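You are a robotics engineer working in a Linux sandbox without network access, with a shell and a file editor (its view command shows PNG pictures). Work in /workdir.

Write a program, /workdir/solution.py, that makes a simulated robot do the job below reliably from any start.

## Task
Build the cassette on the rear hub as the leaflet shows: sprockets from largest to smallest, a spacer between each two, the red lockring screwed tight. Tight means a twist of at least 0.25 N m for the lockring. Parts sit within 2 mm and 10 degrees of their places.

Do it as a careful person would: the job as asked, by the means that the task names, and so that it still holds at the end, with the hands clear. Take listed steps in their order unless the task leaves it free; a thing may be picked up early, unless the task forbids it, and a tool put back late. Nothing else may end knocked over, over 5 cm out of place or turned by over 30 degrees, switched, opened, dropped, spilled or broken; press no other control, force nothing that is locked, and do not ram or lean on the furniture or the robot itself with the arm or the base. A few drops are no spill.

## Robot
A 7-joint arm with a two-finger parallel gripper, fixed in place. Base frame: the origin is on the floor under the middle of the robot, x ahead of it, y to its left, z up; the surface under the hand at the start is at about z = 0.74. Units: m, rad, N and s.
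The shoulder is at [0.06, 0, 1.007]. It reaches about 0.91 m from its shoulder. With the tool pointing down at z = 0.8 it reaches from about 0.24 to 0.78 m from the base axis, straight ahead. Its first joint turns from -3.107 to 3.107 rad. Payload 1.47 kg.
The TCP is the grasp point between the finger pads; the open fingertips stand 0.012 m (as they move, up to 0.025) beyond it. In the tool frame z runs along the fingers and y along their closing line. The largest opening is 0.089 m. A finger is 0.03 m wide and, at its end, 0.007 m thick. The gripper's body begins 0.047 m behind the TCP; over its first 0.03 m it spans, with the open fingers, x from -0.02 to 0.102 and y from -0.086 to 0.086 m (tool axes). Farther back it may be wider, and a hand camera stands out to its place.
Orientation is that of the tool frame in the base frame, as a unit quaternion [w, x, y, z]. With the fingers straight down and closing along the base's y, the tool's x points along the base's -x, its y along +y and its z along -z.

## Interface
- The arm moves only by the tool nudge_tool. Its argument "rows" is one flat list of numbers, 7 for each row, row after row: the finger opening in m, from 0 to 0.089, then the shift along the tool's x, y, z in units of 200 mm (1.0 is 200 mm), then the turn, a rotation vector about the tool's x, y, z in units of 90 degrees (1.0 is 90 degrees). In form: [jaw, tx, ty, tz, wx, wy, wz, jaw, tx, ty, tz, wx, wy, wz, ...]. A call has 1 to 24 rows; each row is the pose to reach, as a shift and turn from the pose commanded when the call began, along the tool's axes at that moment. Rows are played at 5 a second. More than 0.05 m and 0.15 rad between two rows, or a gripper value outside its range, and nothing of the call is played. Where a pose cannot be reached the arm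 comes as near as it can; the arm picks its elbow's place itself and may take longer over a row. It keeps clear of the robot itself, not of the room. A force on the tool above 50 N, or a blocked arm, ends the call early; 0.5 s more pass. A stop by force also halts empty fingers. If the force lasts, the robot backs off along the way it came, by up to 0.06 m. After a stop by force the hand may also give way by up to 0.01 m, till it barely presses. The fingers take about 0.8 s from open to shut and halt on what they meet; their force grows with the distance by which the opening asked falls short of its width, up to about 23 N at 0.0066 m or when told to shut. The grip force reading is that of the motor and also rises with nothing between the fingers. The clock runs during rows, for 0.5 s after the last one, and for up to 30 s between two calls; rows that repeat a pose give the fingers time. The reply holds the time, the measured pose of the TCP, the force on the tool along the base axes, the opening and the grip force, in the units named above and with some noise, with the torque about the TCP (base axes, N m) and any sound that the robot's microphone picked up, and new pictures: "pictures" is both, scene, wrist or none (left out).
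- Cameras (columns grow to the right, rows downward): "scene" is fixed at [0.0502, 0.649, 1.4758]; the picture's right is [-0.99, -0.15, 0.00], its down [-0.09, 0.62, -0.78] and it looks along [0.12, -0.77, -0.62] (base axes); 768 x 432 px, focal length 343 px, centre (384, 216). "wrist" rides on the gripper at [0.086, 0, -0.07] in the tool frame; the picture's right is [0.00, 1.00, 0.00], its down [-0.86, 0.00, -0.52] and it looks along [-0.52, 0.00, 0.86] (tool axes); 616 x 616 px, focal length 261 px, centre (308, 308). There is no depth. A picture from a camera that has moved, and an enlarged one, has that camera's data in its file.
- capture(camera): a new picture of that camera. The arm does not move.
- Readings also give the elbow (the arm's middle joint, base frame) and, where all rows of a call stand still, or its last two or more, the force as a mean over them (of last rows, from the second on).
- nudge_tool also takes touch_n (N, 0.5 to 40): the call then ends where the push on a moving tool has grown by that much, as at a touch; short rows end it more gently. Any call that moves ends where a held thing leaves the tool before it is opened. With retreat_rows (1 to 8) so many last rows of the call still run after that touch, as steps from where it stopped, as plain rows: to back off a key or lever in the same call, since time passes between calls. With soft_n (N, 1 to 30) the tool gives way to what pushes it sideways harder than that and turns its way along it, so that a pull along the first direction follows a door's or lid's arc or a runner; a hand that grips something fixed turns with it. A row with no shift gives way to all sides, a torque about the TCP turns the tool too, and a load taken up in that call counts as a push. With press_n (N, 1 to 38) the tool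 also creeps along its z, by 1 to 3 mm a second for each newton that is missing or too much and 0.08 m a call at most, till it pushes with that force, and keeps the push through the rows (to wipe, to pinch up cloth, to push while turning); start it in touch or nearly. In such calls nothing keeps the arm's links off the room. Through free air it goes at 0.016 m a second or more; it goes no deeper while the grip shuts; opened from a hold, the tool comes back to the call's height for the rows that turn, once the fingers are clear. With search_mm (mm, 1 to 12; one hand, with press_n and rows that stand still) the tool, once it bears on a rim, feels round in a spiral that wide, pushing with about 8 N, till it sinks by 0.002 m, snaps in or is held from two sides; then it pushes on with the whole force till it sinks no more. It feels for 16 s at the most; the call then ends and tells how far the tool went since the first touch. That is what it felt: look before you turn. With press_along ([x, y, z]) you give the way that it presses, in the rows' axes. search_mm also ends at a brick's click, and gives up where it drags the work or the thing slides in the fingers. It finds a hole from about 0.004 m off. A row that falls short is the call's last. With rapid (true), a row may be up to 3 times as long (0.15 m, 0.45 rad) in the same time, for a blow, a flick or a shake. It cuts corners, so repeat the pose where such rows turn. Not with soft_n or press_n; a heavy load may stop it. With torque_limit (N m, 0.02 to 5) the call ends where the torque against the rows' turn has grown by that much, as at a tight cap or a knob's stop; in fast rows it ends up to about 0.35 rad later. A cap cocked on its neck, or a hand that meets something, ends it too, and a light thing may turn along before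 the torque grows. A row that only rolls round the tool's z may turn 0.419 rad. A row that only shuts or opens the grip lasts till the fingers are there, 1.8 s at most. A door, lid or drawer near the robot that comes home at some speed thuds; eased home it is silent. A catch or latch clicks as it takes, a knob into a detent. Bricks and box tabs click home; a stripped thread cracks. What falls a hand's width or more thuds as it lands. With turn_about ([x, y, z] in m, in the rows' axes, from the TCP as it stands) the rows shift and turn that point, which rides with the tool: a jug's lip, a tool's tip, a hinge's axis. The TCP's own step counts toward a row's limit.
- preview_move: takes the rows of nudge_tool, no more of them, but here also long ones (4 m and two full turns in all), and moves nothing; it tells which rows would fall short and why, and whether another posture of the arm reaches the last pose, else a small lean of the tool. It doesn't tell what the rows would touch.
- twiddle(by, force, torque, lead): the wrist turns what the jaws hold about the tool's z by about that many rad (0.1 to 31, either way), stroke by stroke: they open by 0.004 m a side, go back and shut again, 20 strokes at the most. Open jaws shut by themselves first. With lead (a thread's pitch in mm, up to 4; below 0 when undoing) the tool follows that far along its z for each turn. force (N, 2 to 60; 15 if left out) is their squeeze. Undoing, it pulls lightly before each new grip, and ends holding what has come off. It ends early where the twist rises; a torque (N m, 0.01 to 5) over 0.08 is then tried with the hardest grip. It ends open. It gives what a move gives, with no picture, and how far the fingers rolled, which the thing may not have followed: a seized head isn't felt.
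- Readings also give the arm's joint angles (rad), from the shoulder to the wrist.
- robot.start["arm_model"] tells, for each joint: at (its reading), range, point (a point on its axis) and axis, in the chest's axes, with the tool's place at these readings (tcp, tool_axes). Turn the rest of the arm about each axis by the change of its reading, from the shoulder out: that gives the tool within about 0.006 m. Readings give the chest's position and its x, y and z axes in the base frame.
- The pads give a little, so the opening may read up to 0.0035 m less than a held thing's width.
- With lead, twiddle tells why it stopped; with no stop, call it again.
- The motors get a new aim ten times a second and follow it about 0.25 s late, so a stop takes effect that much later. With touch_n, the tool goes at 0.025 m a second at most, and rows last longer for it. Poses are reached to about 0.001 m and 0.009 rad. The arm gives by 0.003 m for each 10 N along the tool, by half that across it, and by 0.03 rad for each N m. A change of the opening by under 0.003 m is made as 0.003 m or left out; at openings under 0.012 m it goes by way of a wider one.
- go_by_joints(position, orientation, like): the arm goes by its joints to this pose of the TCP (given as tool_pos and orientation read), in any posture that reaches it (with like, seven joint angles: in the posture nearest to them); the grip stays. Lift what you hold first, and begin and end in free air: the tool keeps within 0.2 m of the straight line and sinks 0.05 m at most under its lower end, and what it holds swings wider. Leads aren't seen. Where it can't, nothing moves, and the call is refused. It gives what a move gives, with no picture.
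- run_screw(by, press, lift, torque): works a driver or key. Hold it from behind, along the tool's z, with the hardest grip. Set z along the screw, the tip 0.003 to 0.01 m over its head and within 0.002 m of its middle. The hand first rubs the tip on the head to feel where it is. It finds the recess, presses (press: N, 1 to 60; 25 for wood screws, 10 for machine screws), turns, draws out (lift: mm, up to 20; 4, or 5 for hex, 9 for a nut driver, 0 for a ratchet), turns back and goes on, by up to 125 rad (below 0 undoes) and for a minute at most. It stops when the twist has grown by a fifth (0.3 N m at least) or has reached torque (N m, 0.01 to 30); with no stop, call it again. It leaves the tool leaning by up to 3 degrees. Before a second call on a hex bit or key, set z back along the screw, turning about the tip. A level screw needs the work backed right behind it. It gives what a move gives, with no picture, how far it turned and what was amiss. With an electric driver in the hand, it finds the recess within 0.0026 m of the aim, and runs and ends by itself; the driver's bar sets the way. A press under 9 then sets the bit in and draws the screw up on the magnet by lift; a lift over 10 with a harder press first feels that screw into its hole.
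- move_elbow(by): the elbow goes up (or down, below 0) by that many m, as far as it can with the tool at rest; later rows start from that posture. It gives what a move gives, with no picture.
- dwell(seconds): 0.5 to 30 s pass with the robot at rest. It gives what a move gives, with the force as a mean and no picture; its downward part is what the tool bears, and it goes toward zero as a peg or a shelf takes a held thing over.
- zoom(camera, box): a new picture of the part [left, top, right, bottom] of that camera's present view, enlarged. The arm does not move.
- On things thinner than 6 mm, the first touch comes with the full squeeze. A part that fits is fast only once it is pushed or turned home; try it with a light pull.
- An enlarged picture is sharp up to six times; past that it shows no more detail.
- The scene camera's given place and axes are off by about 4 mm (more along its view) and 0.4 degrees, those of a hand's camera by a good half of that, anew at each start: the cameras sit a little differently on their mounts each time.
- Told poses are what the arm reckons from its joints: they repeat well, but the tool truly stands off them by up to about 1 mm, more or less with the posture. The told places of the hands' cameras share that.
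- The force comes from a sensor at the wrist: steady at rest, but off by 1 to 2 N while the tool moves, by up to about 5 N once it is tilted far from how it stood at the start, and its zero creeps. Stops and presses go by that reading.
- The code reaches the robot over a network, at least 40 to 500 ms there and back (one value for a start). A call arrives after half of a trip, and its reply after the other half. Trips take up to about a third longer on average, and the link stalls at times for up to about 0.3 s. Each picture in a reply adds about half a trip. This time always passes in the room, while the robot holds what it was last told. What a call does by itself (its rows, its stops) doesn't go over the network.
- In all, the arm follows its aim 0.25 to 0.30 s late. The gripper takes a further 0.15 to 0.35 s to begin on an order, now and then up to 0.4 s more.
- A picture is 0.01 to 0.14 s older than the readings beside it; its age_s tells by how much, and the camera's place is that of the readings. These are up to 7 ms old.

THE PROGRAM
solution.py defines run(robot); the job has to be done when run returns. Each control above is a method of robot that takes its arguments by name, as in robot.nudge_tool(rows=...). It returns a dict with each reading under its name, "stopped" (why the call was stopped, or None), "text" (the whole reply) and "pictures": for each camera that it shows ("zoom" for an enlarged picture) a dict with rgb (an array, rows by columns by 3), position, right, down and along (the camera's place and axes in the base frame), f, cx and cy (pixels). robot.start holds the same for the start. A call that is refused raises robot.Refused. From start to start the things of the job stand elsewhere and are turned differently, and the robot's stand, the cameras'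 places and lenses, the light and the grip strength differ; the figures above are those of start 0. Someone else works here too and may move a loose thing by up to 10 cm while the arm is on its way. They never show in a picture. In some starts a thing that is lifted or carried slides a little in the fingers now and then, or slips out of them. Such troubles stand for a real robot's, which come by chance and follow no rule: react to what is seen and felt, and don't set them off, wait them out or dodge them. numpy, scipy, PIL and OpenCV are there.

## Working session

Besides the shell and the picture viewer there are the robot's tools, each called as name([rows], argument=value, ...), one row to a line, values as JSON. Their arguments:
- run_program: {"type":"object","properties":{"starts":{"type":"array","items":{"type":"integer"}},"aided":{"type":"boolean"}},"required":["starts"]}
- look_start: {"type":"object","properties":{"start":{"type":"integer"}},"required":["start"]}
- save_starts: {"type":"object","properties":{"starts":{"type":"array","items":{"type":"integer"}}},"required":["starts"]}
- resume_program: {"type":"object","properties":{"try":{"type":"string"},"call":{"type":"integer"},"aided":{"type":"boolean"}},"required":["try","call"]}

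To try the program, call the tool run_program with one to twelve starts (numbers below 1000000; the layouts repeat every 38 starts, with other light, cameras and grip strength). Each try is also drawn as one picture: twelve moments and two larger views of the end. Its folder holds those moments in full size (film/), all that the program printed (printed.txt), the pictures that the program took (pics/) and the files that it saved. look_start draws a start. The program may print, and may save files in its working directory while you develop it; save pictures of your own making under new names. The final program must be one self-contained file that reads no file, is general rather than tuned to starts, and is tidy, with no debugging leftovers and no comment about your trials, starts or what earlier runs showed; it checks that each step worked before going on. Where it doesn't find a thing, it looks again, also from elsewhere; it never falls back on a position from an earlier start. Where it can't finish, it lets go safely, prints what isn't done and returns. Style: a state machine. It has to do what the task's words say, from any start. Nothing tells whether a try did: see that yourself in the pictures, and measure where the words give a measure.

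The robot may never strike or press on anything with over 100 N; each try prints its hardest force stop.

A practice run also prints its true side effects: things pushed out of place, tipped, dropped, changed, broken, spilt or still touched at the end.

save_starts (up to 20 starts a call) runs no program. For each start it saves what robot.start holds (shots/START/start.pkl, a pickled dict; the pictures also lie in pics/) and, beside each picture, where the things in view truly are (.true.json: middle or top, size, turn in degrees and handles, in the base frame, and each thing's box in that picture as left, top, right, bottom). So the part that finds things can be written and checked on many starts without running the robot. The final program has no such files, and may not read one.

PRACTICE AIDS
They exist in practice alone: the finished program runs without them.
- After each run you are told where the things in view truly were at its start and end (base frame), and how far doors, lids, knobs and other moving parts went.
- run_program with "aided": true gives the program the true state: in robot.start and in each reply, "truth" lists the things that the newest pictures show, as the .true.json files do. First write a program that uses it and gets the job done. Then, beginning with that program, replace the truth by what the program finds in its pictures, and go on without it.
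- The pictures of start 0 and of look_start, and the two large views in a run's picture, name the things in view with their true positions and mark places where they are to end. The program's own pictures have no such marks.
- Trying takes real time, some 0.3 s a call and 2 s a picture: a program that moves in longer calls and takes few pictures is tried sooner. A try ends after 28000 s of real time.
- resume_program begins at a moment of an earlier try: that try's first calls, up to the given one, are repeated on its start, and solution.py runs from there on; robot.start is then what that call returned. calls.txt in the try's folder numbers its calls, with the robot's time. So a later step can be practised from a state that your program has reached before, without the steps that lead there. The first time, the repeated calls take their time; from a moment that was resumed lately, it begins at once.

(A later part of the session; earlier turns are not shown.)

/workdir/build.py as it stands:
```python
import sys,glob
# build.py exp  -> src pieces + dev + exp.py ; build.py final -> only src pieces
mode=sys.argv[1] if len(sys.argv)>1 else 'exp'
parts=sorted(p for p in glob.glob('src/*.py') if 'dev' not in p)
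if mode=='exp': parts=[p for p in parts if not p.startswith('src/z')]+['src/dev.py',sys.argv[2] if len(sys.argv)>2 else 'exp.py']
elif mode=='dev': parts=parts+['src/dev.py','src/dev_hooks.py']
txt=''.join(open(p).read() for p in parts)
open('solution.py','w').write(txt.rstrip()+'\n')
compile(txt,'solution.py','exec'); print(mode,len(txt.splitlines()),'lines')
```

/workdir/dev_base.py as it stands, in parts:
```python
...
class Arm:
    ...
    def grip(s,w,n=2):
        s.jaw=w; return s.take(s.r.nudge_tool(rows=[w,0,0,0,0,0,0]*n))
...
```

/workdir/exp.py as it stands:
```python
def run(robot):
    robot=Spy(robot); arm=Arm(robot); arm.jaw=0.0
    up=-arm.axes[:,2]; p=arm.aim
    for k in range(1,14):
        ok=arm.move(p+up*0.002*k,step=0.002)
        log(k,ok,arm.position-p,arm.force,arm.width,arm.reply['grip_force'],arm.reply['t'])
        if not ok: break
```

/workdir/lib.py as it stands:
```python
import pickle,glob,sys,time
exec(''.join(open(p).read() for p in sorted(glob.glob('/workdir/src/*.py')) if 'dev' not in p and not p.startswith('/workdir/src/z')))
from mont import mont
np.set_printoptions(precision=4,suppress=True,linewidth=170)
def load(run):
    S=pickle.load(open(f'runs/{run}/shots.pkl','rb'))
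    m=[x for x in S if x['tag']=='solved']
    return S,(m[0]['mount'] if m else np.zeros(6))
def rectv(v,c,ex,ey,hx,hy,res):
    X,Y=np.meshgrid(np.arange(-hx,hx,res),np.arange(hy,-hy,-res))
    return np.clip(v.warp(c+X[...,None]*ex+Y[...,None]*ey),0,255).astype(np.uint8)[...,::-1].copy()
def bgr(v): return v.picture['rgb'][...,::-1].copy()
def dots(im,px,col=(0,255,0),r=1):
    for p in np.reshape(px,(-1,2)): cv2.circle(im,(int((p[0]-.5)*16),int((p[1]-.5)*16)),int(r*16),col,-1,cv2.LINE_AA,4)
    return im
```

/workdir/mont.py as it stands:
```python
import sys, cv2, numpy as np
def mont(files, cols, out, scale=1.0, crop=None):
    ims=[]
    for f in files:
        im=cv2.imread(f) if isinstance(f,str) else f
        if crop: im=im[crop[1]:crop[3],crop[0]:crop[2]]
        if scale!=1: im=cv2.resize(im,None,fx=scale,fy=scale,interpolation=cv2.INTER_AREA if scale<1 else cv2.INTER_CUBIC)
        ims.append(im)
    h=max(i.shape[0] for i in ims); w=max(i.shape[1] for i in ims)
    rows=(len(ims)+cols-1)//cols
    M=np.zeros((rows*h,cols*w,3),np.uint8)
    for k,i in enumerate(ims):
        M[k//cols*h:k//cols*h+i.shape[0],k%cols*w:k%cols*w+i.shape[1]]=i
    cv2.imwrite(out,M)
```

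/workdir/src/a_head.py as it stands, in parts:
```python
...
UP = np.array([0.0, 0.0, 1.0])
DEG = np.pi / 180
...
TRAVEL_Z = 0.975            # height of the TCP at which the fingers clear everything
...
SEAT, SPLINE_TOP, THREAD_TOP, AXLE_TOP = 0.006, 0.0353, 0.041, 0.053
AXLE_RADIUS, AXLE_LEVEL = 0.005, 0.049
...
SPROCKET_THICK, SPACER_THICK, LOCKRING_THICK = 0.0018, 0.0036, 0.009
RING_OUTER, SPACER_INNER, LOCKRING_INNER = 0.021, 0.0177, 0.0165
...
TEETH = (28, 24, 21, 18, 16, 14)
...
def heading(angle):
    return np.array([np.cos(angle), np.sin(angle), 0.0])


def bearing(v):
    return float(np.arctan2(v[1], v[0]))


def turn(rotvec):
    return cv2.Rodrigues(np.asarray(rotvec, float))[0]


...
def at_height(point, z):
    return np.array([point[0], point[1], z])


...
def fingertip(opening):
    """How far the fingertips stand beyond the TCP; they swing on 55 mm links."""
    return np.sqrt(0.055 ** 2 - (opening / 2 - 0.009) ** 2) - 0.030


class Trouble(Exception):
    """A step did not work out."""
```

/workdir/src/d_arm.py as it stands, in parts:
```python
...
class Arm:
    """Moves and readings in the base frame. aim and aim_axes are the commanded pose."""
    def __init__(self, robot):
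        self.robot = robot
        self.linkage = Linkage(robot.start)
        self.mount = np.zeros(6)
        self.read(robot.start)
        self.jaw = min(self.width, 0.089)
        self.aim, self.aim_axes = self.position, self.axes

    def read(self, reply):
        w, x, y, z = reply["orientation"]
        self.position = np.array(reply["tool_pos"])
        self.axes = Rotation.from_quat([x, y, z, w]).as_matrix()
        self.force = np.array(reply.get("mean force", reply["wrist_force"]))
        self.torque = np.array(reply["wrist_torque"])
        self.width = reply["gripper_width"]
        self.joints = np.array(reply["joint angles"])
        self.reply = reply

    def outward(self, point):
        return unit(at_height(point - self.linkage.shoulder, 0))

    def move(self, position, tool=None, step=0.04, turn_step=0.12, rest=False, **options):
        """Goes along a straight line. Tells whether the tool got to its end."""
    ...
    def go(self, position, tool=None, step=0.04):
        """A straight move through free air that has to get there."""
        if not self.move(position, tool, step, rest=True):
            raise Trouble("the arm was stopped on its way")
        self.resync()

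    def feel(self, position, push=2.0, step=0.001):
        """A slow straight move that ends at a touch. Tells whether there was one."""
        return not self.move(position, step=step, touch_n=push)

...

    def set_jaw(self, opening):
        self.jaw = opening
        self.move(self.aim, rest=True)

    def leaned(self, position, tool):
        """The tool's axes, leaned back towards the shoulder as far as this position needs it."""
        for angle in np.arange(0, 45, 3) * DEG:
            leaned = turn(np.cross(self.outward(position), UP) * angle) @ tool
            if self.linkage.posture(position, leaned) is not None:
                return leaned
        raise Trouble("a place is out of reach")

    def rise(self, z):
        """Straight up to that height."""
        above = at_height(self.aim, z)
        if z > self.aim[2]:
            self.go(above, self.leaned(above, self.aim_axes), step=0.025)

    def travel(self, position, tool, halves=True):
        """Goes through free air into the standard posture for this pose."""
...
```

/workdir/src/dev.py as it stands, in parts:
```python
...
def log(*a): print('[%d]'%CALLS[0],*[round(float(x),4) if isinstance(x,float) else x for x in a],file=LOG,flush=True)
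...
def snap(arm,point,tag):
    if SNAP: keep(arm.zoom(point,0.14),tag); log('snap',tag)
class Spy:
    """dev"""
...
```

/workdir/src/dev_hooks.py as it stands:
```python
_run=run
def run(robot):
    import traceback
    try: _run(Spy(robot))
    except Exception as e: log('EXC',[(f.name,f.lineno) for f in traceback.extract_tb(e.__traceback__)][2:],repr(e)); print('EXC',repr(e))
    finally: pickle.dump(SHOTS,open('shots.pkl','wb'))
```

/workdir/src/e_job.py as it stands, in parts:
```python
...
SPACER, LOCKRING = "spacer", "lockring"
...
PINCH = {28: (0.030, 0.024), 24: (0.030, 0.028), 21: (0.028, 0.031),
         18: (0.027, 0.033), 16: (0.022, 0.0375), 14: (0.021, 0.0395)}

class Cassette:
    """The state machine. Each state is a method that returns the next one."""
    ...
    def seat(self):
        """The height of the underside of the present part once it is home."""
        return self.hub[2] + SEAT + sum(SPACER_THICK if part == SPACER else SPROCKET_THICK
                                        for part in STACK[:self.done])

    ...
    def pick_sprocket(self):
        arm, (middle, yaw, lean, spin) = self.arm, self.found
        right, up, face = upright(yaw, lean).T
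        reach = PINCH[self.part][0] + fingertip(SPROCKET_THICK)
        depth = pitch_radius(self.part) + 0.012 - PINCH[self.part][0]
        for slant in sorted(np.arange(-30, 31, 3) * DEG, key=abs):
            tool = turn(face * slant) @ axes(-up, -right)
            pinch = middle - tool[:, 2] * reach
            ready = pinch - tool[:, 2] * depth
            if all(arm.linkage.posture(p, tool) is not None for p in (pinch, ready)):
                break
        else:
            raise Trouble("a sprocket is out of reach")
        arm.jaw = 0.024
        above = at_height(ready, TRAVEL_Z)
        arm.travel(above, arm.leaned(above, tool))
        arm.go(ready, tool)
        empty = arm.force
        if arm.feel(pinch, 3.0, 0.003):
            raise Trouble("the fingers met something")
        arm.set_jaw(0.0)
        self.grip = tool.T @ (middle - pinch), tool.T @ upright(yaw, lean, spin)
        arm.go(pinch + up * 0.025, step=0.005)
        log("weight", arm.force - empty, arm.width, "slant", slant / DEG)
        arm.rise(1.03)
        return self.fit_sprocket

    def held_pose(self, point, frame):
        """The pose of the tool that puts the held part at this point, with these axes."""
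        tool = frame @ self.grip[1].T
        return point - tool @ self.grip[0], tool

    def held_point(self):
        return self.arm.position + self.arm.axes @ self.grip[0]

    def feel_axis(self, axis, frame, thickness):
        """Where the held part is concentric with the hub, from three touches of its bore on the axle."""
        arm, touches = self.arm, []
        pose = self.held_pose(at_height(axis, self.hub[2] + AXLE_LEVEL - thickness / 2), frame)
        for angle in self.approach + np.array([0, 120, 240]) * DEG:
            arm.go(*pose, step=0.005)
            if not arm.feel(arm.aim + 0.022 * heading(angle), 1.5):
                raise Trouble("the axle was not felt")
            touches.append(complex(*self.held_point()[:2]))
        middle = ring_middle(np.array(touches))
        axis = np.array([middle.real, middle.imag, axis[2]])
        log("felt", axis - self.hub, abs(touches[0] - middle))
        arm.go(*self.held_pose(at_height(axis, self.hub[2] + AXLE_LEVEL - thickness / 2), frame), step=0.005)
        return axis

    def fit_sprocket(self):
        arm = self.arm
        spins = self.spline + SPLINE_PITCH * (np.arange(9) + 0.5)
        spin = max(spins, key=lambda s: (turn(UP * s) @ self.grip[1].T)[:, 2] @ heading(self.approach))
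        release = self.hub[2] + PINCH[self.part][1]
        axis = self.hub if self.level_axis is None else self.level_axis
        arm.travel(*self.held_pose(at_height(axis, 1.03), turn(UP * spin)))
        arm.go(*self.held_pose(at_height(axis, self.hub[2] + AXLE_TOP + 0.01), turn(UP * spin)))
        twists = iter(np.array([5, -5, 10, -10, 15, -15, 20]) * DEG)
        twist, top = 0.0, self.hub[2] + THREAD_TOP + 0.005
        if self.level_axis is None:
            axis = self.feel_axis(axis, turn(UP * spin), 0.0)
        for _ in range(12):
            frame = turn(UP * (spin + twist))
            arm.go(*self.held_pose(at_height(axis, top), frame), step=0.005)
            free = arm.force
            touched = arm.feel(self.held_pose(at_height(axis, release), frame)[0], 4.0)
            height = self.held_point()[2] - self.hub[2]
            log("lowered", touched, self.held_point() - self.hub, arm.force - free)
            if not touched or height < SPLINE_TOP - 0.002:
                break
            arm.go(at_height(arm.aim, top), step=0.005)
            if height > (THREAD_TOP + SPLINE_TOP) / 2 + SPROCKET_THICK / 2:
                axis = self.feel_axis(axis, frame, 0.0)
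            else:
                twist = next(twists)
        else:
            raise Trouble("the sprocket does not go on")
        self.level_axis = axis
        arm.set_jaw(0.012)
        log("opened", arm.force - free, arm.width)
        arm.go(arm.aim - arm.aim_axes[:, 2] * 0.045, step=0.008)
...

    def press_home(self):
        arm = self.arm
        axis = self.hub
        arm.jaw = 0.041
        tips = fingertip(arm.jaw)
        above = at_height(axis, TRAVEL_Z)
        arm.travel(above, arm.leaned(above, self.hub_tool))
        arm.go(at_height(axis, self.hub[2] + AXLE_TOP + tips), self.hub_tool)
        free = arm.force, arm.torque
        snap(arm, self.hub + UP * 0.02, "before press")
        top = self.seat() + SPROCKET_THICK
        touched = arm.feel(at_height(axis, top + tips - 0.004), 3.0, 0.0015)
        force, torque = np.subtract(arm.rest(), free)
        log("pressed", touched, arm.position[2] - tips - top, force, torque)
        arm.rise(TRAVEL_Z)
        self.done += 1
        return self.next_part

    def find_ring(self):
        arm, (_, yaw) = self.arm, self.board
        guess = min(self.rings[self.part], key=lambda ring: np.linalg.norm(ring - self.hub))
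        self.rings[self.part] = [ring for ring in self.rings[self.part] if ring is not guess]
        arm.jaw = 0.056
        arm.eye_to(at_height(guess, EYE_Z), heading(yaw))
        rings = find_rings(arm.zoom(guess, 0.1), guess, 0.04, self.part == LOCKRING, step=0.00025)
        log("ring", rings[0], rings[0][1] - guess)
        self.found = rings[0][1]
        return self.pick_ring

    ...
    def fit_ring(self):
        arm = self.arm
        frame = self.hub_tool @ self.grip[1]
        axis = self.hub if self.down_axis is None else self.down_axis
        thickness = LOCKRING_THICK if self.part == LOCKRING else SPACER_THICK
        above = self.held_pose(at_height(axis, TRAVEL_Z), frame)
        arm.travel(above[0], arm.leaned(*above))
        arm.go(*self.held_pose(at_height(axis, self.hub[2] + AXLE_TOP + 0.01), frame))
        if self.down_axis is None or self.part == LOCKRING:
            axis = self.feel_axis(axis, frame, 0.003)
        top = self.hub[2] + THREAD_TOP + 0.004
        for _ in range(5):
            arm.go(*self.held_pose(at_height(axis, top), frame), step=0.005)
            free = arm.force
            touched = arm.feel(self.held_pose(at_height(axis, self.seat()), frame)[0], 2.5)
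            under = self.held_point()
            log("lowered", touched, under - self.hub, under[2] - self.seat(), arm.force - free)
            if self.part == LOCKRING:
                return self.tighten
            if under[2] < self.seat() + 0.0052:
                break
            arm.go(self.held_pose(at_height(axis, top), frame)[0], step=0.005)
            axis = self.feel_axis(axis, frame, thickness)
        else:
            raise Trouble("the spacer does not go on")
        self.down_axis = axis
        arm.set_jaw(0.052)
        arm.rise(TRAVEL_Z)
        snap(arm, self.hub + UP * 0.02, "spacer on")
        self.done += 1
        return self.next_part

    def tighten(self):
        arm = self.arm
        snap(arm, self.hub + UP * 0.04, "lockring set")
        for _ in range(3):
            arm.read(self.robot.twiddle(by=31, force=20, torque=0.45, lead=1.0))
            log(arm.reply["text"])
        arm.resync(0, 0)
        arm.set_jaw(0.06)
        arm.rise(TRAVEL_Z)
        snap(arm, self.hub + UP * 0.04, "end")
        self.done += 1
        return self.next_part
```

resume_program(try="017_start0", call=91)

```text
start 0: the program ran to its end; ended at 203 s after 13 calls; force stops 0; side effects: cs cog24 is still touched; picture: runs/018_start0/film.png
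truly, at the start (base frame, m): twenty-eight tooth sprocket middle [0.709, 0.019, 0.806], turned -72.0 degrees; sprocket spacer middle [0.586, -0.303, 0.759], turned -125.0 degrees; twenty-four tooth sprocket middle [0.67, 0.138, 0.798], turned -72.0 degrees; sprocket spacer middle [0.543, -0.365, 0.759], turned -125.0 degrees; twenty-one tooth sprocket middle [0.623, 0.122, 0.793], turned -72.0 degrees; sprocket spacer middle [0.499, -0.426, 0.759], turned -125.0 degrees; eighteen tooth sprocket middle [0.663, 0.003, 0.787], turned -72.0 degrees; sprocket spacer middle [0.648, -0.347, 0.759], turned -125.0 degrees; sixteen tooth sprocket middle [0.617, -0.012, 0.783], turned -71.0 degrees; sprocket spacer middle [0.605, -0.409, 0.759], turned -125.0 degrees; fourteen tooth sprocket middle [0.577, 0.107, 0.779], turned -71.0 degrees; lockring middle [0.561, -0.47, 0.761], turned -125.0 degrees
truly, at the end (base frame, m): twenty-eight tooth sprocket middle [0.66, -0.199, 0.859], turned 150.0 degrees; twenty-four tooth sprocket middle [0.668, 0.138, 0.85], turned -72.0 degrees; sprocket spacer middle [0.543, -0.365, 0.759], turned -125.0 degrees; twenty-one tooth sprocket middle [0.623, 0.122, 0.793], turned -72.0 degrees; sprocket spacer middle [0.499, -0.426, 0.759], turned -125.0 degrees; eighteen tooth sprocket middle [0.663, 0.003, 0.787], turned -72.0 degrees; sprocket spacer middle [0.648, -0.347, 0.759], turned -125.0 degrees; sixteen tooth sprocket middle [0.617, -0.012, 0.783], turned -71.0 degrees; sprocket spacer middle [0.605, -0.409, 0.759], turned -125.0 degrees; fourteen tooth sprocket middle [0.577, 0.107, 0.779], turned -71.0 degrees; lockring middle [0.561, -0.47, 0.761], turned -125.0 degrees; sprocket rack middle [0.645, 0.061, 0.751], turned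 -71.0 degrees; leaflet middle [0.877, -0.244, 0.873], turned -93.0 degrees
```

```bash
cd /workdir && cut -c1-200 runs/018_start0/log.txt
```

```text
[1] 1 True [0.     0.0001 0.0018] [ 0.   0.1 -1. ] 0.0021 19.7 190.0
[2] 2 True [0.0003 0.0002 0.0045] [ 0.1  0.  -1.1] 0.0021 19.2 191.2
[3] 3 True [0.0002 0.0002 0.0061] [ 0.2 -0.1 -1. ] 0.0021 19.4 192.2
[4] 4 True [0.0002 0.0002 0.0078] [ 0.2 -0.1 -1.1] 0.0021 20.0 193.4
[5] 5 True [0.     0.0001 0.0104] [ 0.   0.2 -1.1] 0.0021 20.0 194.4
[6] 6 True [-0.0002  0.0002  0.0116] [ 0.1  0.3 -1. ] 0.0021 19.4 195.6
[7] 7 True [-0.0003  0.0002  0.0145] [ 0.2  0.1 -1.1] 0.0021 19.7 196.6
[8] 8 True [-0.0006  0.      0.0163] [ 0.2  0.1 -1.1] 0.0021 19.6 197.8
[9] 9 True [-0.0005 -0.0001  0.0178] [ 0.3  0.2 -0.9] 0.0021 19.8 198.8
[10] 10 True [-0.0007  0.0001  0.02  ] [ 0.3  0.2 -1. ] 0.0021 20.1 200.0
[11] 11 True [-0.0005  0.0001  0.0224] [ 0.   0.1 -1. ] 0.0021 19.8 201.1
[12] 12 True [-0.0008  0.      0.0238] [ 0.2  0.2 -1. ] 0.0021 19.6 202.2
[13] 13 True [-0.001   0.0002  0.0261] [ 0.3  0.3 -0.9] 0.0021 19.9 203.2
```

```bash
cd /workdir
python3 - <<'E'
p='/workdir/src/a_head.py'; s=open(p).read()
s=s.replace('''    """A step did not work out."""
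''','''    """A step did not work out."""


class Slipped(Trouble):
    """The part has left the fingers."""
''')
open(p,'w').write(s)
p='/workdir/src/d_arm.py'; s=open(p).read()
s=s.replace('''        self.reply = reply
''','''        self.reply = reply
        if self.holding and (self.width < 0.4 * self.holding or "left the tool" in str(reply["stopped"])):
            self.holding = None
            self.aim, self.aim_axes = self.position, self.axes
            raise Slipped("the part slipped out of the fingers")
''')
s=s.replace('''        self.mount = np.zeros(6)
        self.read''','''        self.mount = np.zeros(6)
        self.holding = None
        self.read''')
s=s.replace('''    def set_jaw(self, opening):
        self.jaw = opening
        self.move(self.aim, rest=True)
''','''    def set_jaw(self, opening):
        self.jaw, self.holding = opening, None
        self.move(self.aim, rest=True)

    def grasp(self, width):
        """Shuts the fingers on a part of that width."""
        self.set_jaw(0.0)
        if not max(0.4 * width, width - 0.004) < self.width < width + 0.002:
            raise Trouble("the fingers did not close on the part")
        self.holding = width
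''')
open(p,'w').write(s)
p='/workdir/src/e_job.py'; s=open(p).read()
s=s.replace("        arm.set_jaw(0.0)\n        self.grip = tool.T @ (middle","        arm.grasp(SPROCKET_THICK)\n        self.grip = tool.T @ (middle")
s=s.replace("        arm.set_jaw(0.0)\n        self.grip = tool.T @ (ring","        arm.grasp(2 * RING_OUTER)\n        self.grip = tool.T @ (ring")
old=s[s.index("    def press_home(self):"):s.index("    def find_ring(self):")]
new='''    def press_home(self):
        arm = self.arm
        axis = self.hub
        arm.jaw = 0.038
        tips = fingertip(arm.jaw)
        if self.part != SPACER:
            above = at_height(axis, TRAVEL_Z)
            arm.travel(above, arm.leaned(above, self.hub_tool))
        arm.go(at_height(axis, self.hub[2] + AXLE_TOP + tips), self.hub_tool)
        snap(arm, self.hub + UP * 0.02, "before press")
        top = self.seat() + (SPACER_THICK if self.part == SPACER else SPROCKET_THICK)
        for _ in range(3):
            free = arm.force
            touched = arm.feel(at_height(axis, top + tips - 0.004), 4.0, 0.001)
            log("pressed", touched, arm.position[2] - tips - top, arm.force - free, arm.width)
            if arm.position[2] - tips - top < 0.002:
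                break
        arm.rise(TRAVEL_Z)
        self.done += 1
        return self.next_part

'''
s=s.replace(old,new)
s=s.replace('''        self.rings[self.part] = [ring for ring in self.rings[self.part] if ring is not guess]
''','')
s=s.replace('''        self.found = rings[0][1]
''','''        self.found = guess[:] = rings[0][1]
''')
s=s.replace('''            if under[2] < self.seat() + 0.0052:
                break
''','''            if under[2] < max(self.seat() + 0.0055, self.hub[2] + SPLINE_TOP - 0.003):
                break
''')
s=s.replace('''        arm.set_jaw(0.052)
        arm.rise(TRAVEL_Z)
        snap(arm, self.hub + UP * 0.02, "spacer on")
        self.done += 1
        return self.next_part
''','''        arm.set_jaw(0.052)
        arm.rise(self.hub[2] + AXLE_TOP + 0.025)
        self.rings[SPACER] = [ring for ring in self.rings[SPACER] if np.linalg.norm(ring - self.found) > 0.01]
        return self.press_home
''')
s=s.replace('''        for _ in range(3):
            arm.read(self.robot.twiddle''','''        arm.holding = None
        for _ in range(2):
            arm.read(self.robot.twiddle''')
open(p,'w').write(s)
E
cat > src/z_run.py <<'E'


def run(robot):
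    job = Cassette(robot)
    state = job.begin
    slips = 0
    while state:
        try:
            state = state()
        except Slipped:
            log("SLIP", state.__name__, job.arm.position, job.arm.reply["t"])
            slips += 1
            if slips > 5:
                raise
            job.arm.set_jaw(0.024 if job.part in TEETH else 0.056)
            job.arm.rise(1.0)
            state = job.next_part
E
python3 build.py dev
```

```text
dev 900 lines
```

run_program(starts=[0,8])

```text
start 0: the program ran to its end; ended at 849 s after 379 calls; force stops 0; side effects: cs cog14 is still touched; picture: runs/019_start0/film.png
truly, at the start (base frame, m): twenty-eight tooth sprocket middle [0.709, 0.019, 0.806], turned -72.0 degrees; sprocket spacer middle [0.586, -0.303, 0.759], turned -125.0 degrees; twenty-four tooth sprocket middle [0.67, 0.138, 0.798], turned -72.0 degrees; sprocket spacer middle [0.543, -0.365, 0.759], turned -125.0 degrees; twenty-one tooth sprocket middle [0.623, 0.122, 0.793], turned -72.0 degrees; sprocket spacer middle [0.499, -0.426, 0.759], turned -125.0 degrees; eighteen tooth sprocket middle [0.663, 0.003, 0.787], turned -72.0 degrees; sprocket spacer middle [0.648, -0.347, 0.759], turned -125.0 degrees; sixteen tooth sprocket middle [0.617, -0.012, 0.783], turned -71.0 degrees; sprocket spacer middle [0.605, -0.409, 0.759], turned -125.0 degrees; fourteen tooth sprocket middle [0.577, 0.107, 0.779], turned -71.0 degrees; lockring middle [0.561, -0.47, 0.761], turned -125.0 degrees
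truly, at the end (base frame, m): twenty-eight tooth sprocket middle [0.66, -0.2, 0.859], turned 150.0 degrees; twenty-four tooth sprocket middle [0.66, -0.2, 0.864], turned 151.0 degrees; twenty-one tooth sprocket middle [0.66, -0.2, 0.87], turned 151.0 degrees; sprocket spacer middle [0.66, -0.2, 0.883], turned -58.0 degrees; eighteen tooth sprocket middle [0.66, -0.199, 0.875], turned 150.0 degrees; sixteen tooth sprocket middle [0.66, -0.199, 0.881], turned 149.0 degrees; sprocket spacer middle [0.66, -0.2, 0.878], turned -61.0 degrees; fourteen tooth sprocket middle [0.659, -0.2, 0.901], turned 150.0 degrees; lockring middle [0.561, -0.47, 0.761], turned -125.0 degrees; spacer board middle [0.574, -0.387, 0.748], turned -125.0 degrees; leaflet middle [0.877, -0.244, 0.873], turned -93.0 degrees; sprocket rack middle [0.645, 0.061, 0.751], turned -71.0 degrees
EXC Trouble('the sprocket does not go on')

start 8: the program ran to its end; ended at 812 s after 378 calls; force stops 0; side effects: cs cog14 is still touched; picture: runs/019_start8/film.png
truly, at the start (base frame, m): twenty-eight tooth sprocket middle [0.522, -0.105, 0.806], turned -120.0 degrees; sprocket spacer middle [0.578, -0.306, 0.759], turned -116.0 degrees; twenty-four tooth sprocket middle [0.584, 0.004, 0.798], turned -120.0 degrees; sprocket spacer middle [0.545, -0.374, 0.759], turned -116.0 degrees; twenty-one tooth sprocket middle [0.541, 0.028, 0.793], turned -120.0 degrees; sprocket spacer middle [0.513, -0.442, 0.759], turned -116.0 degrees; eighteen tooth sprocket middle [0.48, -0.081, 0.787], turned -120.0 degrees; sprocket spacer middle [0.646, -0.339, 0.759], turned -116.0 degrees; sixteen tooth sprocket middle [0.437, -0.057, 0.783], turned -119.0 degrees; sprocket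 spacer middle [0.614, -0.407, 0.759], turned -116.0 degrees; fourteen tooth sprocket middle [0.499, 0.052, 0.779], turned -119.0 degrees; lockring middle [0.582, -0.475, 0.761], turned -116.0 degrees
truly, at the end (base frame, m): twenty-eight tooth sprocket middle [0.61, -0.15, 0.859], turned 150.0 degrees; twenty-four tooth sprocket middle [0.61, -0.15, 0.864], turned 151.0 degrees; twenty-one tooth sprocket middle [0.61, -0.149, 0.87], turned 149.0 degrees; sprocket spacer middle [0.61, -0.15, 0.883], turned -56.0 degrees; eighteen tooth sprocket middle [0.61, -0.15, 0.875], turned 150.0 degrees; sixteen tooth sprocket middle [0.61, -0.15, 0.881], turned 150.0 degrees; sprocket spacer middle [0.61, -0.15, 0.878], turned -58.0 degrees; fourteen tooth sprocket middle [0.607, -0.152, 0.9], turned 150.0 degrees; lockring middle [0.582, -0.475, 0.761], turned -116.0 degrees; sprocket rack middle [0.51, -0.029, 0.751], turned -119.0 degrees; spacer board middle [0.58, -0.391, 0.748], turned -116.0 degrees; leaflet middle [0.852, -0.196, 0.873], turned -81.0 degrees
EXC Trouble('the sprocket does not go on')
```

```bash
cd /workdir && grep -v -e snap -e weight -e gripped -e ' ring ' -e ' sprocket ' runs/019_start8/log.txt | cut -c1-110 | head -90
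```

```text
[17] hub [ 0.6103 -0.1505  0.8518] 10.0607 [-0.0026 -0.0005 -0.0007  0.0037 -0.0027  0.0019] 0.0
[17] == part 28
[19] rack (array([ 0.512, -0.03 ,  0.75 ]), np.float64(4.1887902047863905))
[35] felt [-0.0007  0.0011  0.    ] 0.012
[39] lowered False [-0.0006  0.0005  0.0245] [-0.15  0.12  0.01]
[40] opened [0.09 0.04 0.72] 0.0118
[48] pressed True 0.0007 [-0.37 -0.36  0.63] 0.0381
[49] == part spacer
[65] felt [-0.0006 -0.      0.    ] 0.0126
[69] lowered True [0.0001 0.0004 0.0129] 0.0051 [-0.27  0.09  0.22]
[75] pressed True 0.0007 [0.02 0.33 0.84] 0.0385
[76] == part 24
[88] lowered False [-0.0001  0.0013  0.0282] [-0.22  0.14 -0.05]
[89] opened [-0.39  0.08  0.88] 0.0118
[96] pressed True 0.001 [-0.39  0.37  1.32] 0.0381
[97] == part spacer
[110] lowered True [-0.0001  0.      0.0181] 0.0049 [-0.18  0.09  0.43]
[116] pressed True 0.0007 [-0.54 -0.36  1.15] 0.0385
[117] == part 21
[129] lowered False [-0.0009  0.0004  0.0309] [ 1.51 -2.43  0.64]
[130] opened [-0.25 -0.21  2.48] 0.0115
[137] pressed True 0.0009 [-0.39  0.29  1.24] 0.0381
[138] == part spacer
[151] lowered True [ 0.     -0.      0.0237] 0.0051 [ 0.   -0.14  0.51]
[157] pressed True 0.0006 [-0.37 -0.28  1.34] 0.0385
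[158] == part 18
[170] lowered True [-0.0004  0.001   0.0404] [ 0.14 -0.19  0.51]
[177] felt [-0.001   0.0004  0.    ] 0.0125
[180] lowered False [-0.0006  0.0005  0.0339] [ 0.01 -0.3   1.26]
[181] opened [-1.05 -0.57  2.69] 0.0115
[188] pressed True 0.001 [-0.22 -0.03  0.92] 0.0381
[189] == part spacer
[201] lowered True [0.     0.     0.0292] 0.0052 [ 0.38 -0.04  0.91]
[207] pressed True 0.0006 [-0.39  0.16  1.1 ] 0.0385
[208] == part 16
[220] lowered False [-0.0014  0.      0.0382] [-0.3  -0.37  2.5 ]
[221] opened [-0.76 -0.53  3.06] 0.0118
[228] pressed True 0.001 [-0.6   0.06  0.81] 0.0381
[229] == part spacer
[241] lowered True [-0.0003 -0.0003  0.0345] 0.0051 [-0.32  0.03  0.68]
[247] pressed True 0.0006 [-0.45 -0.17  1.25] 0.0385
[248] == part 14
[260] lowered True [-0.001   0.0005  0.0434] [0.31 0.02 1.74]
[267] felt [-0.0032 -0.0014  0.    ] 0.0108
[270] lowered True [-0.0031 -0.0014  0.0429] [0.26 0.35 1.73]
[277] felt [-0.0025 -0.0007  0.    ] 0.0101
[280] lowered True [-0.0031 -0.001   0.043 ] [0.06 0.12 1.36]
[287] felt [-0.0023 -0.0005  0.    ] 0.0105
[290] lowered True [-0.0025 -0.0003  0.0431] [-0.24  0.01  1.57]
[297] felt [-0.003  -0.0008  0.    ] 0.0103
[300] lowered True [-0.0032 -0.0012  0.0425] [-0.32 -0.04  1.7 ]
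[307] felt [-0.0025 -0.0008  0.    ] 0.0106
[310] lowered True [-0.0029 -0.0006  0.0428] [-0.37  0.21  2.02]
[317] felt [-0.0026 -0.0009  0.    ] 0.0103
[320] lowered True [-0.0028 -0.0007  0.0427] [-0.02  0.01  1.81]
[327] felt [-0.0025 -0.0009  0.    ] 0.0104
[330] lowered True [-0.0019 -0.0012  0.0428] [-0.13  0.37  1.71]
[337] felt [-0.      0.0008  0.    ] 0.0121
[340] lowered True [0.0002 0.0006 0.0431] [-0.14  0.05  1.92]
[347] felt [-0.0034 -0.0012  0.    ] 0.0108
[350] lowered True [-0.0035 -0.0017  0.0425] [-0.13  0.17  2.07]
[357] felt [-0.0002  0.001   0.    ] 0.0119
[360] lowered True [-0.0003  0.0007  0.0434] [0.09 0.06 1.61]
[367] felt [-0.0008  0.0011  0.    ] 0.0124
[370] lowered True [-0.001   0.0009  0.043 ] [-0.2  -0.03  1.79]
[377] felt [-0.0033 -0.0011  0.    ] 0.011
```

```bash
cd /workdir
grep -c SLIP runs/019_start0/log.txt; grep SLIP runs/019_start0/log.txt; python3 - <<'E'
p='/workdir/src/e_job.py'; s=open(p).read()
s=s.replace("16: (0.022, 0.0375), 14: (0.021, 0.0395)}","16: (0.0245, 0.035), 14: (0.0235, 0.039)}")
old=s[s.index("    def feel_axis("):s.index("    def fit_sprocket(self):")]
new='''    def feel_axis(self, axis, frame, bore, thickness):
        """Where the held part is concentric with the hub, from three touches of its bore on the axle."""
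        arm, touches = self.arm, []
        level = self.hub[2] + AXLE_LEVEL - thickness / 2
        back = bearing(-heading(self.approach) if self.part not in TEETH else -frame @ self.grip[1][2])
        spread = (80 if self.part in TEETH else 120) * DEG
        for angle in (back - spread, back, back + spread):
            arm.go(*self.held_pose(at_height(axis, level), frame), step=0.005)
            if not arm.feel(arm.aim + 0.022 * heading(angle), 1.5):
                raise Trouble("the axle was not felt")
            touches.append(self.held_point()[:2])
        fit = least_squares(lambda v: np.r_[np.linalg.norm(touches - v[:2], axis=1) - v[2],
                                            0.5 * (v[2] - bore + AXLE_RADIUS)],
                            np.r_[axis[:2], bore], x_scale=0.001)
        axis = np.r_[fit.x[:2], axis[2]]
        log("felt", axis - self.hub, fit.x[2], fit.fun)
        arm.go(*self.held_pose(at_height(axis, level), frame), step=0.005)
        return axis

'''
s=s.replace(old,new)
s=s.replace("self.feel_axis(axis, turn(UP * spin), 0.0)","self.feel_axis(axis, turn(UP * spin), 0.0169, 0.0)").replace("self.feel_axis(axis, frame, 0.0)","self.feel_axis(axis, frame, 0.0169, 0.0)")
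s=s.replace("self.feel_axis(axis, frame, 0.003)","self.feel_axis(axis, frame, LOCKRING_INNER if self.part == LOCKRING else SPACER_INNER, 0.003)").replace("self.feel_axis(axis, frame, thickness)\n        else","self.feel_axis(axis, frame, SPACER_INNER, thickness)\n        else")
s=s.replace("if not touched or height < SPLINE_TOP - 0.002:","if not touched or height < max(SPLINE_TOP - 0.002, PINCH[self.part][1] + 0.001):")
s=s.replace("        for _ in range(12):\n            frame = turn(UP * (spin + twist))","        for _ in range(4):\n            frame = turn(UP * (spin + twist))")
open(p,'w').write(s)
E
python3 build.py dev
```

```text
0
dev 904 lines
```

run_program(starts=[8])

```text
start 8: the program ran to its end; ended at 75 s after 45 calls; force stops 0; side effects: none; picture: runs/020_start8/film.png
truly, at the start (base frame, m): twenty-eight tooth sprocket middle [0.522, -0.105, 0.806], turned -120.0 degrees; sprocket spacer middle [0.578, -0.306, 0.759], turned -116.0 degrees; twenty-four tooth sprocket middle [0.584, 0.004, 0.798], turned -120.0 degrees; sprocket spacer middle [0.545, -0.374, 0.759], turned -116.0 degrees; twenty-one tooth sprocket middle [0.541, 0.028, 0.793], turned -120.0 degrees; sprocket spacer middle [0.513, -0.442, 0.759], turned -116.0 degrees; eighteen tooth sprocket middle [0.48, -0.081, 0.787], turned -120.0 degrees; sprocket spacer middle [0.646, -0.339, 0.759], turned -116.0 degrees; sixteen tooth sprocket middle [0.437, -0.057, 0.783], turned -119.0 degrees; sprocket spacer middle [0.614, -0.407, 0.759], turned -116.0 degrees; fourteen tooth sprocket middle [0.499, 0.052, 0.779], turned -119.0 degrees; lockring middle [0.582, -0.475, 0.761], turned -116.0 degrees
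truly, at the end (base frame, m): twenty-eight tooth sprocket middle [0.708, -0.228, 0.741], turned 0.0 degrees; sprocket spacer middle [0.578, -0.306, 0.759], turned -116.0 degrees; twenty-four tooth sprocket middle [0.584, 0.004, 0.798], turned -120.0 degrees; sprocket spacer middle [0.545, -0.374, 0.759], turned -116.0 degrees; twenty-one tooth sprocket middle [0.54, 0.028, 0.793], turned -120.0 degrees; sprocket spacer middle [0.513, -0.442, 0.759], turned -116.0 degrees; eighteen tooth sprocket middle [0.48, -0.081, 0.787], turned -120.0 degrees; sprocket spacer middle [0.646, -0.339, 0.759], turned -116.0 degrees; sixteen tooth sprocket middle [0.437, -0.057, 0.783], turned -119.0 degrees; sprocket spacer middle [0.614, -0.407, 0.759], turned -116.0 degrees; fourteen tooth sprocket middle [0.499, 0.052, 0.779], turned -119.0 degrees; lockring middle [0.582, -0.475, 0.761], turned -116.0 degrees; sprocket rack middle [0.51, -0.029, 0.751], turned -119.0 degrees; spacer board middle [0.58, -0.391, 0.748], turned -116.0 degrees
EXC AssertionError()
```

```bash
cd /workdir && sed -n '/part 16/,$p' runs/020_start8/log.txt | grep -v -e '^joint' -e '^chest' -e '^elbow' -e '^orient' | cut -c1-330; grep SLIP runs/020_start8/log.txt
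```

```text
[41] SLIP fit_sprocket [ 0.581  -0.1871  0.8883] 67.3
```

```bash
cd /workdir && cat runs/020_start8/log.txt | cut -c1-200; sed -n '35,43p' runs/020_start8/trace.txt | cut -c1-280
```

```text
[17] hub [ 0.6103 -0.1505  0.8518] 9.9691 [-0.0025 -0.0005 -0.0007  0.0036 -0.0035  0.0033] 0.0
[17] == part 28
[19] rack (array([ 0.512, -0.03 ,  0.75 ]), np.float64(4.1887902047863905))
[21] sprocket [ 0.5223 -0.1058  0.8067] [240.7501   2.5981  10.0256] 0.4126
[26] weight [-0.38  0.   -0.72] 0.0019 slant 0.0
[35] felt [0.0038 0.0108 0.    ] 0.0119 [-0.0006  0.0007 -0.0001 -0.    ]
[38] lowered True [0.0018 0.0083 0.036 ] [-3.07  2.58 -3.92]
[41] SLIP fit_sprocket [ 0.581  -0.1871  0.8883] 67.3
[43] == part 28
[45] sprocket [ 0.5215 -0.0855  0.8058] [238.5888   2.741    9.2764] 0.0855
[45] EXC [('find_sprocket', 672)] AssertionError()
35 nudge_tool {'touch_n': 1.5} (22, [0.0, 20.7, -0.0, -3.6, 0.0, 0.0, 0.0]) -> 54.5 [0.5773, -0.1931, 0.9007] F [-2.6, 3.3, 8.4] T [-0.33, 0.3, -0.45] w 0.0022 J  stopped in row 3: the force on the tool changed by as much as was asked; the commanded pose now lies on the row's lin
36 nudge_tool {} (5, [0.0, -6.1, -1.1, 10.6, -0.0, -0.0, -0.1]) -> 56.2 [0.5793, -0.1832, 0.9016] F [-2.55, 0.66, 9.96] T [-0.35, 0.3, -0.49] w 0.0022 J  
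37 nudge_tool {} (3, [0.0, -1.3, 3.8, 1.2, -0.3, -0.5, -0.1]) -> 57.5 [0.5793, -0.1829, 0.8987] F [-1.23, -0.78, 10.82] T [-0.27, 0.24, -0.54] w 0.003 J  
38 nudge_tool {'touch_n': 4.0} (22, [0.0, -1.1, 21.9, 1.1, 0.0, 0.0, 0.0]) -> 61.0 [0.577, -0.1838, 0.8877] F [-4.3, 1.8, 6.9] T [-0.39, 0.3, -0.44] w 0.0033 J  stopped in row 14: the force on the tool changed by as much as was asked; the commanded pose now lies on the row's line
39 nudge_tool {} (5, [0.0, 0.0, -10.0, -0.0, 0.0, 0.0, 0.0]) -> 62.7 [0.578, -0.1842, 0.8979] F [-2.91, 1.05, 6.61] T [-0.43, 0.37, -0.47] w 0.0022 J  
40 nudge_tool {} (3, [0.0, 3.8, 0.1, 3.1, -0.1, -5.2, 0.2]) -> 64.0 [0.5825, -0.1845, 0.8985] F [-2.31, 0.28, 8.97] T [-0.39, 0.26, -0.46] w 0.0022 J  
41 nudge_tool {'touch_n': 4.0} (22, [0.0, -0.0, 21.0, 0.0, 0.0, 0.0, 0.0]) -> 67.3 [0.581, -0.1871, 0.8883] F [-3.8, -1.7, 6.2] T [-0.47, 0.34, -0.44] w 0.0 J  stopped in row 13: the force on the tool changed by as much as was asked; the commanded pose now lies on the row's line,
42 nudge_tool {} (3, [24.0, 0.0, 0.0, 0.0, 0.0, 0.0, 0.0]) -> 70.0 [0.5802, -0.1878, 0.8877] F [-1.25, 2.43, 4.72] T [-0.5, 0.36, -0.38] w 0.0241 J  
43 nudge_tool {} (7, [24.0, 0.3, -111.7, -0.4, 0.0, 0.0, 0.0]) -> 72.1 [0.5838, -0.1818, 1.0003] F [-0.84, 3.06, 4.69] T [-0.51, 0.35, -0.37] w 0.0241 J  
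```

```bash
cd /workdir && sed -n '24,34p' runs/020_start8/trace.txt | cut -c1-200; ls runs/020_start8/film; python3 - <<'E'
from lib import *
import glob
f=sorted(glob.glob('runs/020_start8/film/*.png'))
mont(f[6:12],3,'v/m.png',2.2,crop=(330,150,600,330))
E
```

```text
24 nudge_tool {'touch_n': 3.0} (13, [24.0, -0.0, -0.0, 38.7, 0.0, 0.0, 0.0]) -> 34.9 [0.5201, -0.1043, 0.8613] F [-0.2, -0.2, 0.4] T [0.03, -0.04, 0.0] w 0.0244 J  
25 nudge_tool {} (3, [0.0, 0.0, 0.0, 0.0, 0.0, 0.0, 0.0]) -> 37.0 [0.5201, -0.1043, 0.8612] F [0.02, -0.2, 0.23] T [0.0, 0.03, 0.01] w 0.0019 J  
26 nudge_tool {} (8, [0.0, -0.0, 0.0, -25.0, 0.0, 0.0, 0.0]) -> 39.3 [0.519, -0.104, 0.8858] F [-0.3, -0.16, -1.12] T [0.0, 0.0, -0.01] w 0.0019 J  
27 nudge_tool {} (8, [0.0, -0.0, 6.5, -143.9, 0.0, 0.0, 0.0]) -> 41.6 [0.5186, -0.1039, 1.0305] F [-0.24, 0.07, -1.04] T [-0.03, -0.05, 0.0] w 0.0019 J  
28 go_by_joints {}  -> 44.4 [0.5755, -0.1917, 1.0302] F [-1.4, 3.6, 3.5] T [-0.57, 0.48, -0.54] w 0.0019 J [-0.805, 0.398, -0.031, 1.913, 1.484, 1.677, -0.745] 
29 nudge_tool {} (5, [0.0, -0.0, 115.2, -0.0, 0.0, 0.0, 0.0]) -> 46.1 [0.5753, -0.1923, 0.9145] F [-0.95, 2.96, 2.49] T [-0.57, 0.5, -0.49] w 0.0019 J  
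30 nudge_tool {} (5, [0.0, -0.0, 14.0, -0.0, 0.0, 0.0, 0.0]) -> 47.8 [0.5753, -0.1924, 0.9032] F [-2.45, 2.96, 7.71] T [-0.39, 0.34, -0.42] w 0.0019 J  
31 nudge_tool {'touch_n': 1.5} (22, [0.0, -20.7, -0.1, -3.5, 0.0, 0.0, 0.0]) -> 49.0 [0.5751, -0.192, 0.903] F [-1.9, 3.4, 6.6] T [-0.36, 0.34, -0.42] w 0.0019 J  stopped in row 3: the force on the to
32 nudge_tool {} (3, [0.0, 0.2, 2.4, 0.2, -0.4, 0.3, 0.3]) -> 50.3 [0.5755, -0.1919, 0.9005] F [-2.42, 3.19, 8.77] T [-0.31, 0.28, -0.43] w 0.0022 J  
33 nudge_tool {'touch_n': 1.5} (22, [0.0, -0.0, 0.0, -21.0, 0.0, 0.0, 0.0]) -> 51.8 [0.5747, -0.1932, 0.9] F [-3.0, 2.8, 7.5] T [-0.38, 0.34, -0.43] w 0.0022 J  stopped in row 4: the force on the tool
34 nudge_tool {} (3, [0.0, 0.0, -0.0, 1.2, 0.0, 0.0, -0.0]) -> 53.1 [0.5763, -0.1926, 0.8997] F [-2.59, 2.11, 8.65] T [-0.32, 0.3, -0.42] w 0.0022 J  
00_0s.png
01_7s.png
02_13s.png
03_20s.png
04_25s.png
05_30s.png
06_44s.png
07_50s.png
08_56s.png
09_63s.png
10_70s.png
11_75s.png
```

View /workdir/v/m.png

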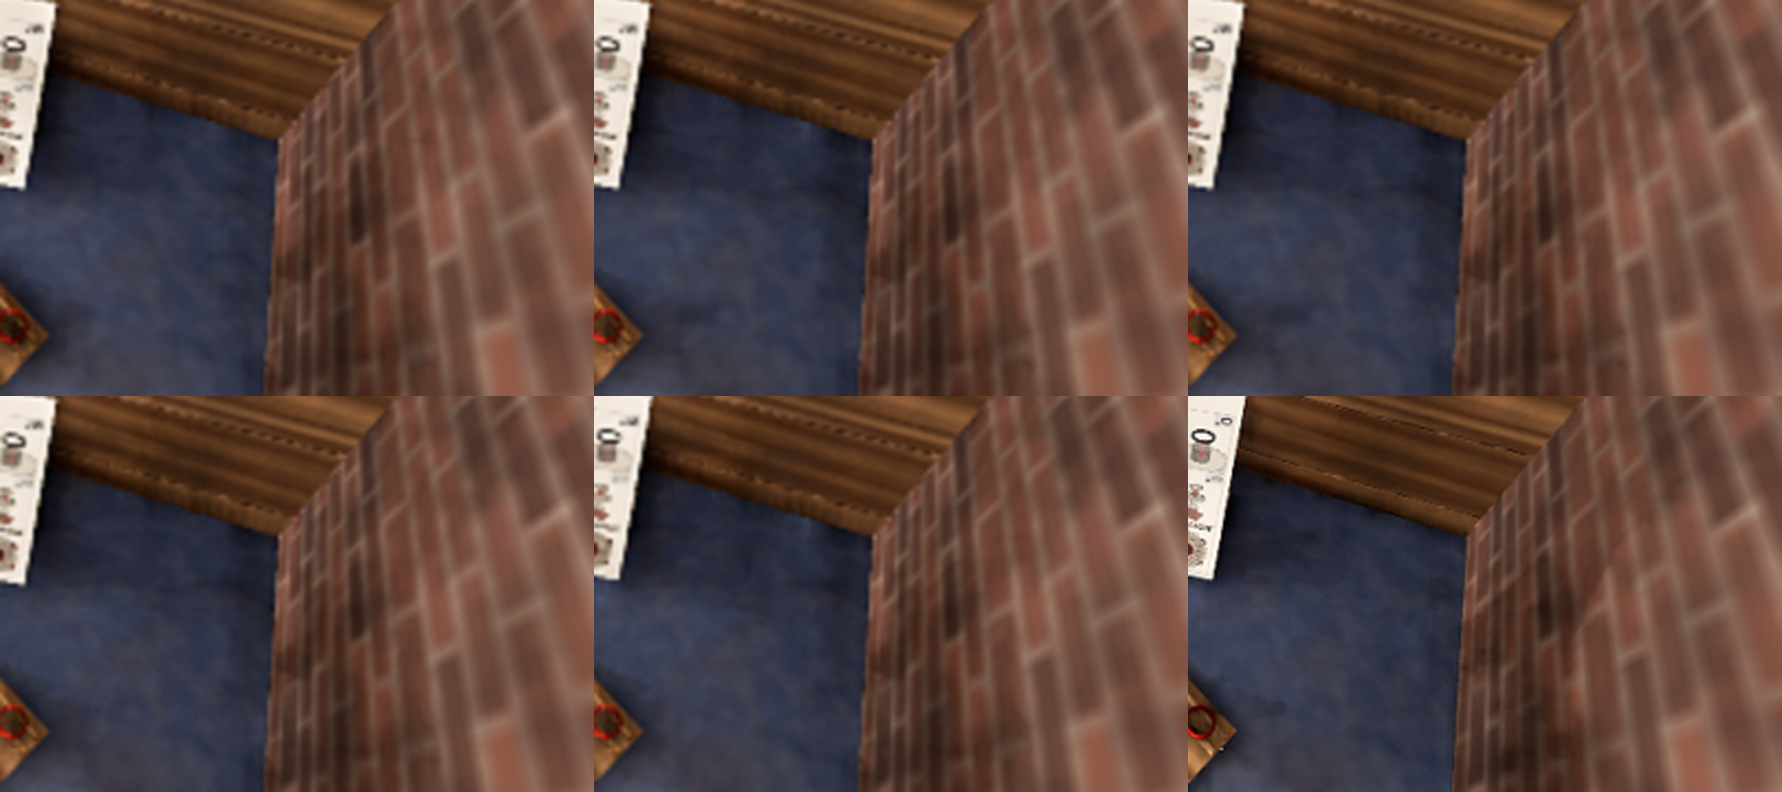

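```bash
cd /workdir && python3 - <<'E'
from lib import *
import glob
f=sorted(glob.glob('runs/020_start8/film/*.png')); print(cv2.imread(f[0]).shape)
g=sorted(glob.glob('runs/019_start8/film/*.png'))
mont(f[6:9],3,'v/m.png',3,crop=(220,130,400,300))
E
```

```text
(400, 640, 3)
```

View /workdir/v/m.png

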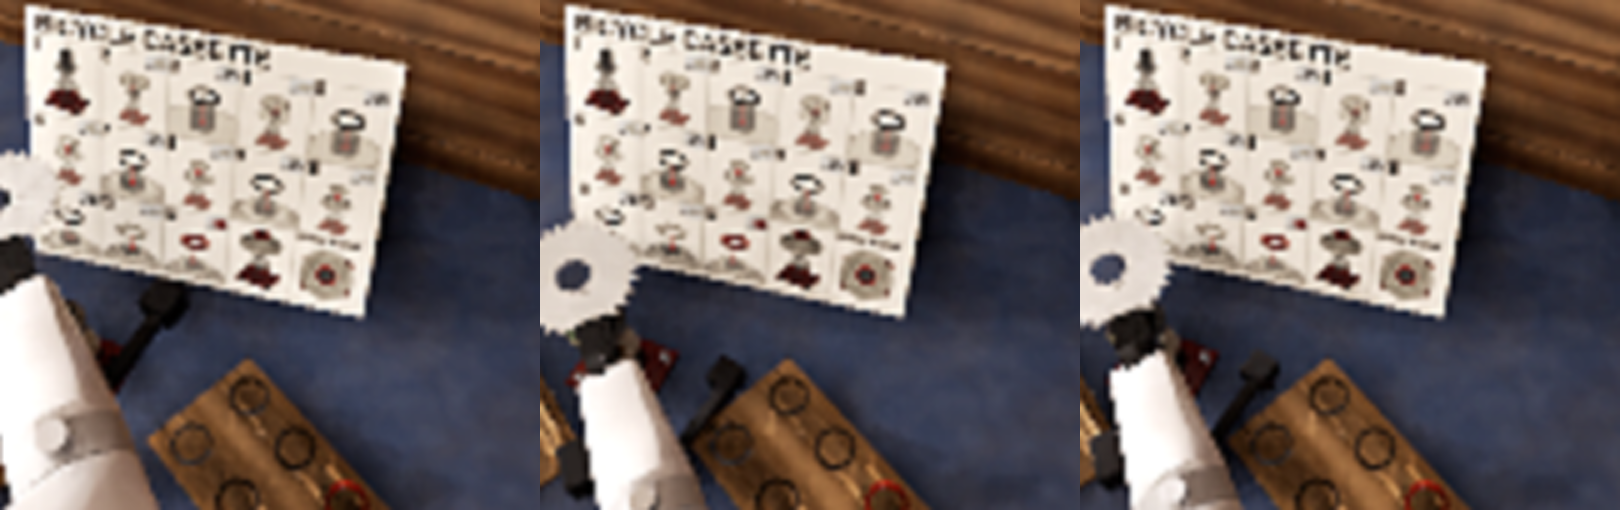

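```bash
cd /workdir && cat > exp.py <<'E'
def run(robot):
    robot=Spy(robot); arm=Arm(robot); arm.jaw=0.0
    tool=arm.axes; up=-tool[:,2]; p=arm.aim; F0=arm.force
    for k in range(14):
        t=arm.feel(p+up*0.025,3.0,0.005); a=(t,arm.force-F0,arm.width)
        if t: arm.move(p+up*0.025,step=0.002)
        t2=arm.feel(p-up*0.003,3.5,0.002); log(k,a,'down',t2,round((arm.position-p)@up*1e3,1),arm.force-F0,arm.width,arm.reply['t'])
        arm.set_jaw(0.024); arm.go(p); arm.set_jaw(0.0)
    # friction: push the sprocket down into its slot
    for k in range(1,13):
        arm.move(p-up*0.001*k*1.01,rest=True); log('push',k,round((arm.position-p)@up*1e3,1),arm.force-F0,arm.reply['grip_force'])
E
python3 build.py exp
```

```text
exp 892 lines
```

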